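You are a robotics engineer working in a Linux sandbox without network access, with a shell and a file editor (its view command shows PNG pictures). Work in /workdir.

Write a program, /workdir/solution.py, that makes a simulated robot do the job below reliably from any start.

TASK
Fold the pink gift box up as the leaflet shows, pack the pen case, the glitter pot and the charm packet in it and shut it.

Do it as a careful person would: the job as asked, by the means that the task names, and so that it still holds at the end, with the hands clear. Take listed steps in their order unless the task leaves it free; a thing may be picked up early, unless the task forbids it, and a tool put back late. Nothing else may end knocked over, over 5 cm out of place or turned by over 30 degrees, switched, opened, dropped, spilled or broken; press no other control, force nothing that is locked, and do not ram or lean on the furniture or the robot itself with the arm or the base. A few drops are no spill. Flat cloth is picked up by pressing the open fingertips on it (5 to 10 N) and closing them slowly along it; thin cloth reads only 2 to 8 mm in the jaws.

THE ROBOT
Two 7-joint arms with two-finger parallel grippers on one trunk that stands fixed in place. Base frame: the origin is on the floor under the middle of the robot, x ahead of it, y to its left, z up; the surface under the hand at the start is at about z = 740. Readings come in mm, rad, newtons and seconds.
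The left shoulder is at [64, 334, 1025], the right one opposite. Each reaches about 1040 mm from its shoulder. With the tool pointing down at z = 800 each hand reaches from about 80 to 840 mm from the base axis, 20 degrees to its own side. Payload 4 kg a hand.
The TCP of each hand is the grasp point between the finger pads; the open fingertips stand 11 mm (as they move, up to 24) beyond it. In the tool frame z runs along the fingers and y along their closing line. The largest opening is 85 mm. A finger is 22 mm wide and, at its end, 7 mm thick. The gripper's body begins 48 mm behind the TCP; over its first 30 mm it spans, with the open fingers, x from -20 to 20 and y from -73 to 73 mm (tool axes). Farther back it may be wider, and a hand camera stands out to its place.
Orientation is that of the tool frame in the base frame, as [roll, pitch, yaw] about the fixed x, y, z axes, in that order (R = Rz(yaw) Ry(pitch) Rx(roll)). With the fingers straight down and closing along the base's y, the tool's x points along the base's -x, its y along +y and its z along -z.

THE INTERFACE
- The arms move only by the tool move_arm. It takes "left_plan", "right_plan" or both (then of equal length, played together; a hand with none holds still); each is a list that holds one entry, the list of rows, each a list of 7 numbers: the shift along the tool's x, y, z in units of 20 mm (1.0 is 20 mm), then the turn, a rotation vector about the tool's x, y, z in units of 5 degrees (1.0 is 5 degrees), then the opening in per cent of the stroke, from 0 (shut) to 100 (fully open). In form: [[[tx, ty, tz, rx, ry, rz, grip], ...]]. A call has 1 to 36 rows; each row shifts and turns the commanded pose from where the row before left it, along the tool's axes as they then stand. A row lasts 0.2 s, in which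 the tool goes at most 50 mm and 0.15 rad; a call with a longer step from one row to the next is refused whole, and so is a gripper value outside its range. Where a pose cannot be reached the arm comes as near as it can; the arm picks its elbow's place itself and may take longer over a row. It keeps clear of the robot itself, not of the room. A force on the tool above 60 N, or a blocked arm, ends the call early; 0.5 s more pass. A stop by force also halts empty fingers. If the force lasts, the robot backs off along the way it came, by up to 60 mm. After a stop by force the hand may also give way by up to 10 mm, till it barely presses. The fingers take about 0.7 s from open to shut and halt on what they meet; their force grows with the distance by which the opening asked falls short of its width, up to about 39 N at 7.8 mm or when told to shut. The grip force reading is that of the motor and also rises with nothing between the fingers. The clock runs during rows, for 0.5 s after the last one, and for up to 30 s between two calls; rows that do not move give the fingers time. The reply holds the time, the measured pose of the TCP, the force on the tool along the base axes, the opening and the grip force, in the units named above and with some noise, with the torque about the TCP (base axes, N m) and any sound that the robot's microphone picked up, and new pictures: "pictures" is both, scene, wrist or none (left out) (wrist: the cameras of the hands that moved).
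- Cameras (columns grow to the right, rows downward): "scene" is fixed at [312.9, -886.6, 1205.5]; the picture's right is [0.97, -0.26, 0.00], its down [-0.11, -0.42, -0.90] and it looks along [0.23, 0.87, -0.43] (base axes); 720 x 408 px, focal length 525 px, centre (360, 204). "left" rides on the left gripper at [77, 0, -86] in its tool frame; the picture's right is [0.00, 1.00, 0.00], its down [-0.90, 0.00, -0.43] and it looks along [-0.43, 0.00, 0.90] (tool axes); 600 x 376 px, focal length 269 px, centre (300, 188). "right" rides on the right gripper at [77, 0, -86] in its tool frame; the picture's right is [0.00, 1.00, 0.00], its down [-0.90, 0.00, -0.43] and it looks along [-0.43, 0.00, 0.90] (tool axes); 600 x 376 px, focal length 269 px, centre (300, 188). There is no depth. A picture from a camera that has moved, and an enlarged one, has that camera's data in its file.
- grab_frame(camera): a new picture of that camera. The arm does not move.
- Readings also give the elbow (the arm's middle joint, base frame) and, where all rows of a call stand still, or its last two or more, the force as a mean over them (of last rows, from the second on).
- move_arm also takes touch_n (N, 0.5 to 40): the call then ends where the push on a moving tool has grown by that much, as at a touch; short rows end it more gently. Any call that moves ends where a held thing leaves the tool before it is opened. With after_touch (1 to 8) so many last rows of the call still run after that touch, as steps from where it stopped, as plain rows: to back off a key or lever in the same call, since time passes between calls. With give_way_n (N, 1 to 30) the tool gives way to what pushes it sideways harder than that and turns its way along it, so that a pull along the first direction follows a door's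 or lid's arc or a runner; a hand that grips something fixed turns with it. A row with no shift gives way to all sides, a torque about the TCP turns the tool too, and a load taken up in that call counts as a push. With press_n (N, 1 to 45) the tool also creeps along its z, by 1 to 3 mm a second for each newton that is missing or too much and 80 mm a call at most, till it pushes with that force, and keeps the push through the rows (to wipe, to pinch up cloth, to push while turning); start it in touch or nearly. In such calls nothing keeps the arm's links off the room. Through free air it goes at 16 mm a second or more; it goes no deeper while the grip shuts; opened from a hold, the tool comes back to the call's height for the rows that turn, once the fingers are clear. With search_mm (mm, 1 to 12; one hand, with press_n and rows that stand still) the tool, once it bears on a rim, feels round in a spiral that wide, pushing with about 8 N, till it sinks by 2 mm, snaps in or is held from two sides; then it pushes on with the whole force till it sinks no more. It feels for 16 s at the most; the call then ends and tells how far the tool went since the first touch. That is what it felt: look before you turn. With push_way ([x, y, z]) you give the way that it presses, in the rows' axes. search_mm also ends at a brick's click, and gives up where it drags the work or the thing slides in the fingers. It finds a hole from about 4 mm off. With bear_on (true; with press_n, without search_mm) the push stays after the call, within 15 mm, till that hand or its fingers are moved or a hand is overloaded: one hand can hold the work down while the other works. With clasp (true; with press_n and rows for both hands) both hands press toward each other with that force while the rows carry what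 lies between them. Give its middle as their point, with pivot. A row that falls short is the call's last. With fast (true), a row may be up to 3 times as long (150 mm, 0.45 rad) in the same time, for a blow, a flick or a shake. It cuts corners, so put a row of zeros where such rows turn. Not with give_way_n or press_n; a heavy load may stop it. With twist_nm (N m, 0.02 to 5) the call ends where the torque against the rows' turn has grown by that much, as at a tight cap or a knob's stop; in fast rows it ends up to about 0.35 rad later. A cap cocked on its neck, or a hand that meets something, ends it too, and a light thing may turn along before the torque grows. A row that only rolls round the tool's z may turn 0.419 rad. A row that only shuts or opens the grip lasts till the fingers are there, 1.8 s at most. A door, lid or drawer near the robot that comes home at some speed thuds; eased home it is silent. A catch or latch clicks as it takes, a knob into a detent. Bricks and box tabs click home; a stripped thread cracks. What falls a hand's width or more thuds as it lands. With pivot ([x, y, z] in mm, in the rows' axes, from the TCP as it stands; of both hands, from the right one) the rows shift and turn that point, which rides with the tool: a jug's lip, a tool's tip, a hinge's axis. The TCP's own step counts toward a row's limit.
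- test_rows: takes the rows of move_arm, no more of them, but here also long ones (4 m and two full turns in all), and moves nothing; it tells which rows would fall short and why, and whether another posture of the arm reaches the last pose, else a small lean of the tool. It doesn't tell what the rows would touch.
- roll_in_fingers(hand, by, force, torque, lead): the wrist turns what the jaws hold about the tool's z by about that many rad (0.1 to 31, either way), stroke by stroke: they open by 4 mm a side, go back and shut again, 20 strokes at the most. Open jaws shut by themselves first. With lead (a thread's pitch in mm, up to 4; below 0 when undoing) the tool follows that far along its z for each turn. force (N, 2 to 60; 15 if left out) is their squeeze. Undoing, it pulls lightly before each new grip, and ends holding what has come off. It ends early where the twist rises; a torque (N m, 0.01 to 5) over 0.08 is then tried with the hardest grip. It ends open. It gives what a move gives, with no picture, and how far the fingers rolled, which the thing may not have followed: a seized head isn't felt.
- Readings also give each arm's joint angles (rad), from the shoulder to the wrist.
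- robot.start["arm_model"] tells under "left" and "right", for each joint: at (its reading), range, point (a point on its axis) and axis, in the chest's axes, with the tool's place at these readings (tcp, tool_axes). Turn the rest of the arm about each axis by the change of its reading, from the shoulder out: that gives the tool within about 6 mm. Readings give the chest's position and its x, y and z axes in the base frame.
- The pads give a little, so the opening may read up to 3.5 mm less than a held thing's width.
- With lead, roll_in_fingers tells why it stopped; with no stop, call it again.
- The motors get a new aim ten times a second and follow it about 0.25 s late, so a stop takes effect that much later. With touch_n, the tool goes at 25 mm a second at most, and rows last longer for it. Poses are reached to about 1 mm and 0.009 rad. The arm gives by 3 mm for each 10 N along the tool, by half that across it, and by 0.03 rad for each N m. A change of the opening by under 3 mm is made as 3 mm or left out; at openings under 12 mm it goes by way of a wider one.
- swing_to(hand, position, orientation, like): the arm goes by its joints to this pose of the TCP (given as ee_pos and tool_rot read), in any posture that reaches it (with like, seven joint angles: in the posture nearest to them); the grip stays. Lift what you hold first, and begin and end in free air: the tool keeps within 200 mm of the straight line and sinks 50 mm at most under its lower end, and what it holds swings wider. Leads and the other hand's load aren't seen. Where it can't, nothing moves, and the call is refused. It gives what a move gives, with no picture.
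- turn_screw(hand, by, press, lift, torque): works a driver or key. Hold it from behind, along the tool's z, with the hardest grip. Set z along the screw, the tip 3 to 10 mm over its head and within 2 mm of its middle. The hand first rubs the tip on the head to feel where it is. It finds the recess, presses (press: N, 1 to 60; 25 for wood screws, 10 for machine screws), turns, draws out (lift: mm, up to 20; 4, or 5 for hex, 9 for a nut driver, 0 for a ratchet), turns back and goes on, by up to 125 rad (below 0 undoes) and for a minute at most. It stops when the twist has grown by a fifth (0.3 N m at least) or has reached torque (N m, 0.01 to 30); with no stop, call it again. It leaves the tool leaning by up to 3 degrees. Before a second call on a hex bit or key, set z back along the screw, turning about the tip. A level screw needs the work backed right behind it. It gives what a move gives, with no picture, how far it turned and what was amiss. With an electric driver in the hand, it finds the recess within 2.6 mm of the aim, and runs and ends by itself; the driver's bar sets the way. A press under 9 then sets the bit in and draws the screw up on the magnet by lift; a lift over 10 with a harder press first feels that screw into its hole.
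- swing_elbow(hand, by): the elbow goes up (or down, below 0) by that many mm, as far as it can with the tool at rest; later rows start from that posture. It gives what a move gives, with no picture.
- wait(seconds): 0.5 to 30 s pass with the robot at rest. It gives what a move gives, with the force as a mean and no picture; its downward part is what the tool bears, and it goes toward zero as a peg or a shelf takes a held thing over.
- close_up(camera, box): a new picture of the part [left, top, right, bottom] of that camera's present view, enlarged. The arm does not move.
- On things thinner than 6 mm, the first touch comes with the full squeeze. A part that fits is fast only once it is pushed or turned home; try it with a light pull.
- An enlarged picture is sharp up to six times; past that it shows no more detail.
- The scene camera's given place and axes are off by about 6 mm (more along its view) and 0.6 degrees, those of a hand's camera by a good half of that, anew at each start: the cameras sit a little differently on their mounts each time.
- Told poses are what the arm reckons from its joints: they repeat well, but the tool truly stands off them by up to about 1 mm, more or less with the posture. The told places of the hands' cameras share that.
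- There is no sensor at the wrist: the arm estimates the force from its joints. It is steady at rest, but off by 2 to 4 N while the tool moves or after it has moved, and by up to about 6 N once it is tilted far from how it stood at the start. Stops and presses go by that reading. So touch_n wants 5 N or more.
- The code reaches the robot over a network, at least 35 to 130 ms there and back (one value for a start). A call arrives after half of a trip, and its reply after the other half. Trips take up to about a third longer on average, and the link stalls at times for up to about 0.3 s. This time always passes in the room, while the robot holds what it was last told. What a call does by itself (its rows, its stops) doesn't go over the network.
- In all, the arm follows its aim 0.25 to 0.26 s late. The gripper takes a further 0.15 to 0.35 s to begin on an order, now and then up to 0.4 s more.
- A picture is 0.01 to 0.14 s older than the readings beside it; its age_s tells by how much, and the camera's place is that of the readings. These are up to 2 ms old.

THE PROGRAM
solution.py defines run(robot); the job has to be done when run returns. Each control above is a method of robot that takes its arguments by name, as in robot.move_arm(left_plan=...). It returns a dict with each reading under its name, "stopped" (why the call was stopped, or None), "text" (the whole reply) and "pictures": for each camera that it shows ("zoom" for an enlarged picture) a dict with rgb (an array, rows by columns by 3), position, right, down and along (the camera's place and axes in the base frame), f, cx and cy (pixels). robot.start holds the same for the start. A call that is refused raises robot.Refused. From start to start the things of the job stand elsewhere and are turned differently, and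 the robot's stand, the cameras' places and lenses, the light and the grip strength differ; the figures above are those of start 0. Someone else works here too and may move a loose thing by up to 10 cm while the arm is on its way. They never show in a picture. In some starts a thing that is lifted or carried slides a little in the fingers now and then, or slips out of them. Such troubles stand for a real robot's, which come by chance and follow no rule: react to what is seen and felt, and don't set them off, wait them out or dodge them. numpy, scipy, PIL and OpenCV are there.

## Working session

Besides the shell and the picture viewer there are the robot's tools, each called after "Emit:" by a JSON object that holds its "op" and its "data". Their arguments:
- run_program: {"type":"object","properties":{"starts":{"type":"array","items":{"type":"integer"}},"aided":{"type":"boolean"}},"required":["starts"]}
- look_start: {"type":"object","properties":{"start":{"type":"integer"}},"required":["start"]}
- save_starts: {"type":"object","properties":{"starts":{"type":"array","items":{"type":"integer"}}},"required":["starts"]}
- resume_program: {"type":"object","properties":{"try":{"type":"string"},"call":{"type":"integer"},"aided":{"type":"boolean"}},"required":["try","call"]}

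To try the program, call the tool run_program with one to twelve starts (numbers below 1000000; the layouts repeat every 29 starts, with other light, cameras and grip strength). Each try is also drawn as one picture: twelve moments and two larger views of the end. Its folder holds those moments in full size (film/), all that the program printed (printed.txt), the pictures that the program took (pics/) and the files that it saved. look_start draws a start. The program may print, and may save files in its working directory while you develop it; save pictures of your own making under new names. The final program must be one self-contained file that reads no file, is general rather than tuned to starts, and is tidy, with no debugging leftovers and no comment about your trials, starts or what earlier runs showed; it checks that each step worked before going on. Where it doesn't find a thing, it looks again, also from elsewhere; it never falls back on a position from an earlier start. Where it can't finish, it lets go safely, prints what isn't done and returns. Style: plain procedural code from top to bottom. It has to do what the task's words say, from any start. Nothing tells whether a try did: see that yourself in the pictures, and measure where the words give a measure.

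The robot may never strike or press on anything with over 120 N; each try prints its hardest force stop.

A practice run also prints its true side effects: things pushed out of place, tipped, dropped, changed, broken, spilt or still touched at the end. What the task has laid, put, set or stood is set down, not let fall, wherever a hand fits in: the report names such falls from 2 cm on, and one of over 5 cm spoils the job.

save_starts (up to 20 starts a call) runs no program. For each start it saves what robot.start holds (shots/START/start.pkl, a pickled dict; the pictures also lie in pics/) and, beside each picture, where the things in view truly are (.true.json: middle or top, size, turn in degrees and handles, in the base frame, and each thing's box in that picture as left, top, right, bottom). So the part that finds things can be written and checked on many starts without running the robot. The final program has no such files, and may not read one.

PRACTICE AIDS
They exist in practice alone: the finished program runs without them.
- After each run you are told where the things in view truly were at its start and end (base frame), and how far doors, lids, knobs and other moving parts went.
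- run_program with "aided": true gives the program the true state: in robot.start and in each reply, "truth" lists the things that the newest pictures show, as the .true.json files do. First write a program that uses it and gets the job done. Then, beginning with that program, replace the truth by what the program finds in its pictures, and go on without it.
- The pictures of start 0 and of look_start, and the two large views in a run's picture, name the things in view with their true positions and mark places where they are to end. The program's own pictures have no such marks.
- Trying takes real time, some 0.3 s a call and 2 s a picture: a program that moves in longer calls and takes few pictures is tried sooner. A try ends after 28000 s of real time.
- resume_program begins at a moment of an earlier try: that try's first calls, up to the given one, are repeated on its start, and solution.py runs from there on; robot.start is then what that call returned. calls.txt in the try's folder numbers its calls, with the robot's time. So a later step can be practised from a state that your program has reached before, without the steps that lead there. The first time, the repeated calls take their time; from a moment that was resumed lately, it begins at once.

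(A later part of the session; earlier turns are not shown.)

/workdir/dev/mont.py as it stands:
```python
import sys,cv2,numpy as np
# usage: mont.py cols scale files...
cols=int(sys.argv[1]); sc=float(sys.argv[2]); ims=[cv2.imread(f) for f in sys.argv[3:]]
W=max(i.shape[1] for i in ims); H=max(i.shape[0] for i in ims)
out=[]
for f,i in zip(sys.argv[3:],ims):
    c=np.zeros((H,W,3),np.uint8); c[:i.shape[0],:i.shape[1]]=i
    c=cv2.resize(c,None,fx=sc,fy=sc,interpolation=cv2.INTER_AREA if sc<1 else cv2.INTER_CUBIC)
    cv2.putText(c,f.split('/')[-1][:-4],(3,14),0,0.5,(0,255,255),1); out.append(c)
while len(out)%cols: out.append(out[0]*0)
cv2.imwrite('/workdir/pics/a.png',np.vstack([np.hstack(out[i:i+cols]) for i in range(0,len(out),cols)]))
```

View /workdir/pics/a.png

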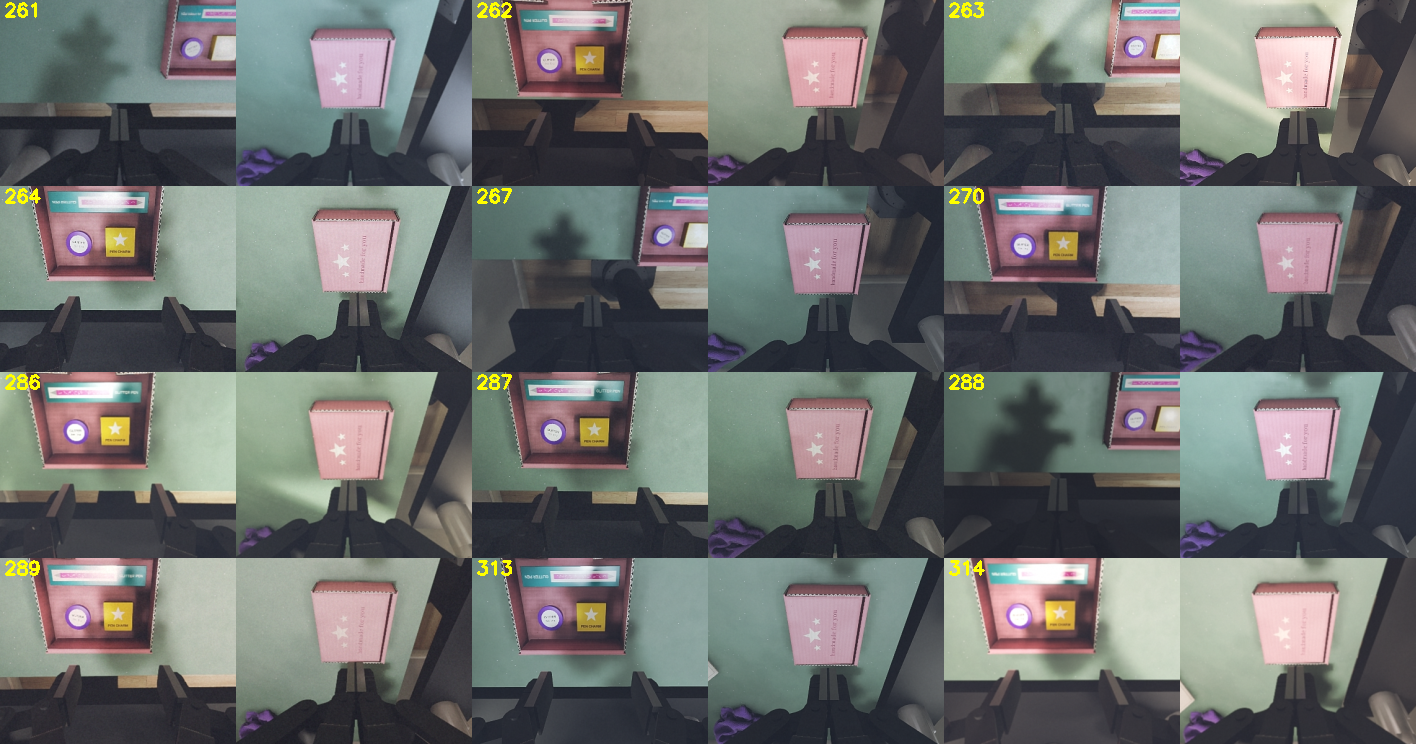

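```bash
cd /workdir; a=runs/086_start289/pics; b=runs/086_start314/pics; c=runs/086_start262/pics; python3 dev/mont.py 4 0.6 $a/390_left.png $a/392_left.png $a/418_left.png $a/420_left.png $b/431_right.png $b/433_right.png $b/459_right.png $b/461_right.png $c/453_right.png $c/455_right.png $c/462_right.png $c/464_right.png; grep -nE "#" solution.py | cut -c1-130; tail -5 solution.py
```

```text
25:reading = {}                                    # the robot's latest reply
26:aim = {}                                        # each hand's commanded pose
27:mount = {hand: np.zeros(6) for hand in BOTH}    # how far each hand camera sits off its told place
28:warmth = {}                                     # each camera's colour cast, by its hand
29:box = {}                                        # the box's place and the angle of each crease
30:doubts = []                                     # the angles to try for creases worked on since the last look
31:felt = {}                                       # the force on each hand at the last look
32:worktop = {}                                    # the x of the table's front edge
33:home = {}                                       # where the box is to lie for the work in hand
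34:items = {}                                      # the place of each thing to be packed
41:# ---------------------------------------------------------------- geometry
112:# Each thing to be packed: its colour, and its corners with the width to be gripped along v.
119:# Where each is to lie in the box, as (u, v).
122:# The ways in which the box may lie once the back wall's crease has been worked on.
141:# ---------------------------------------------------------------- seeing
274:    # The edge lies where the colour has changed halfway.
463:# ---------------------------------------------------------------- moving
684:# ---------------------------------------------------------------- finding things and setting them out
831:# ---------------------------------------------------------------- folding
946:    # The fingers start anew well below the edge, so that they cannot slip off it.
999:        # A loose pinch of the right width keeps the tabs over their slots and lets them slide.
1097:# ---------------------------------------------------------------- packing
1306:# ---------------------------------------------------------------- shutting
1432:# ---------------------------------------------------------------- the job
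        attempt("set the box square", bring_home)
        attempt("shut the lid", shut_lid)
    except (Trouble, robot.Refused) as trouble:
        print(f"Stopped: {trouble}. Not done: {', '.join(undone)}.")
        clear_hands()
```

View /workdir/pics/a.png

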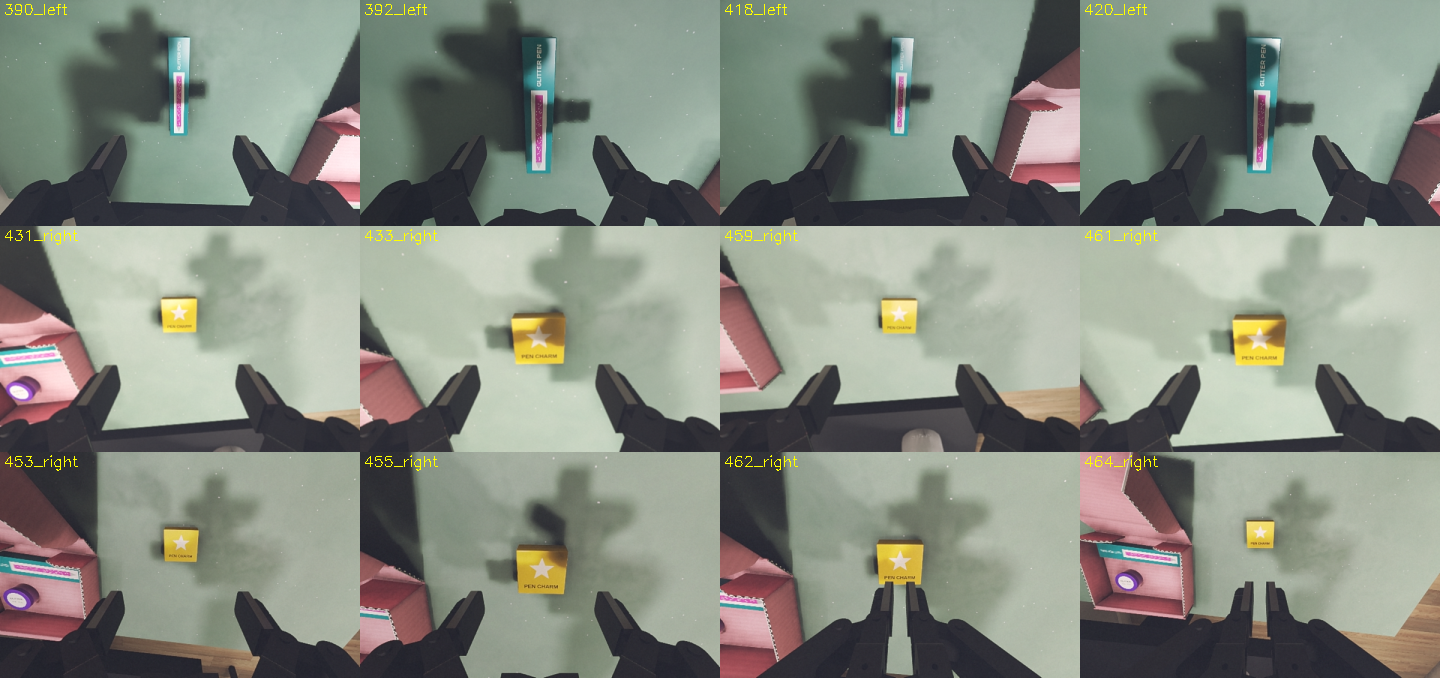

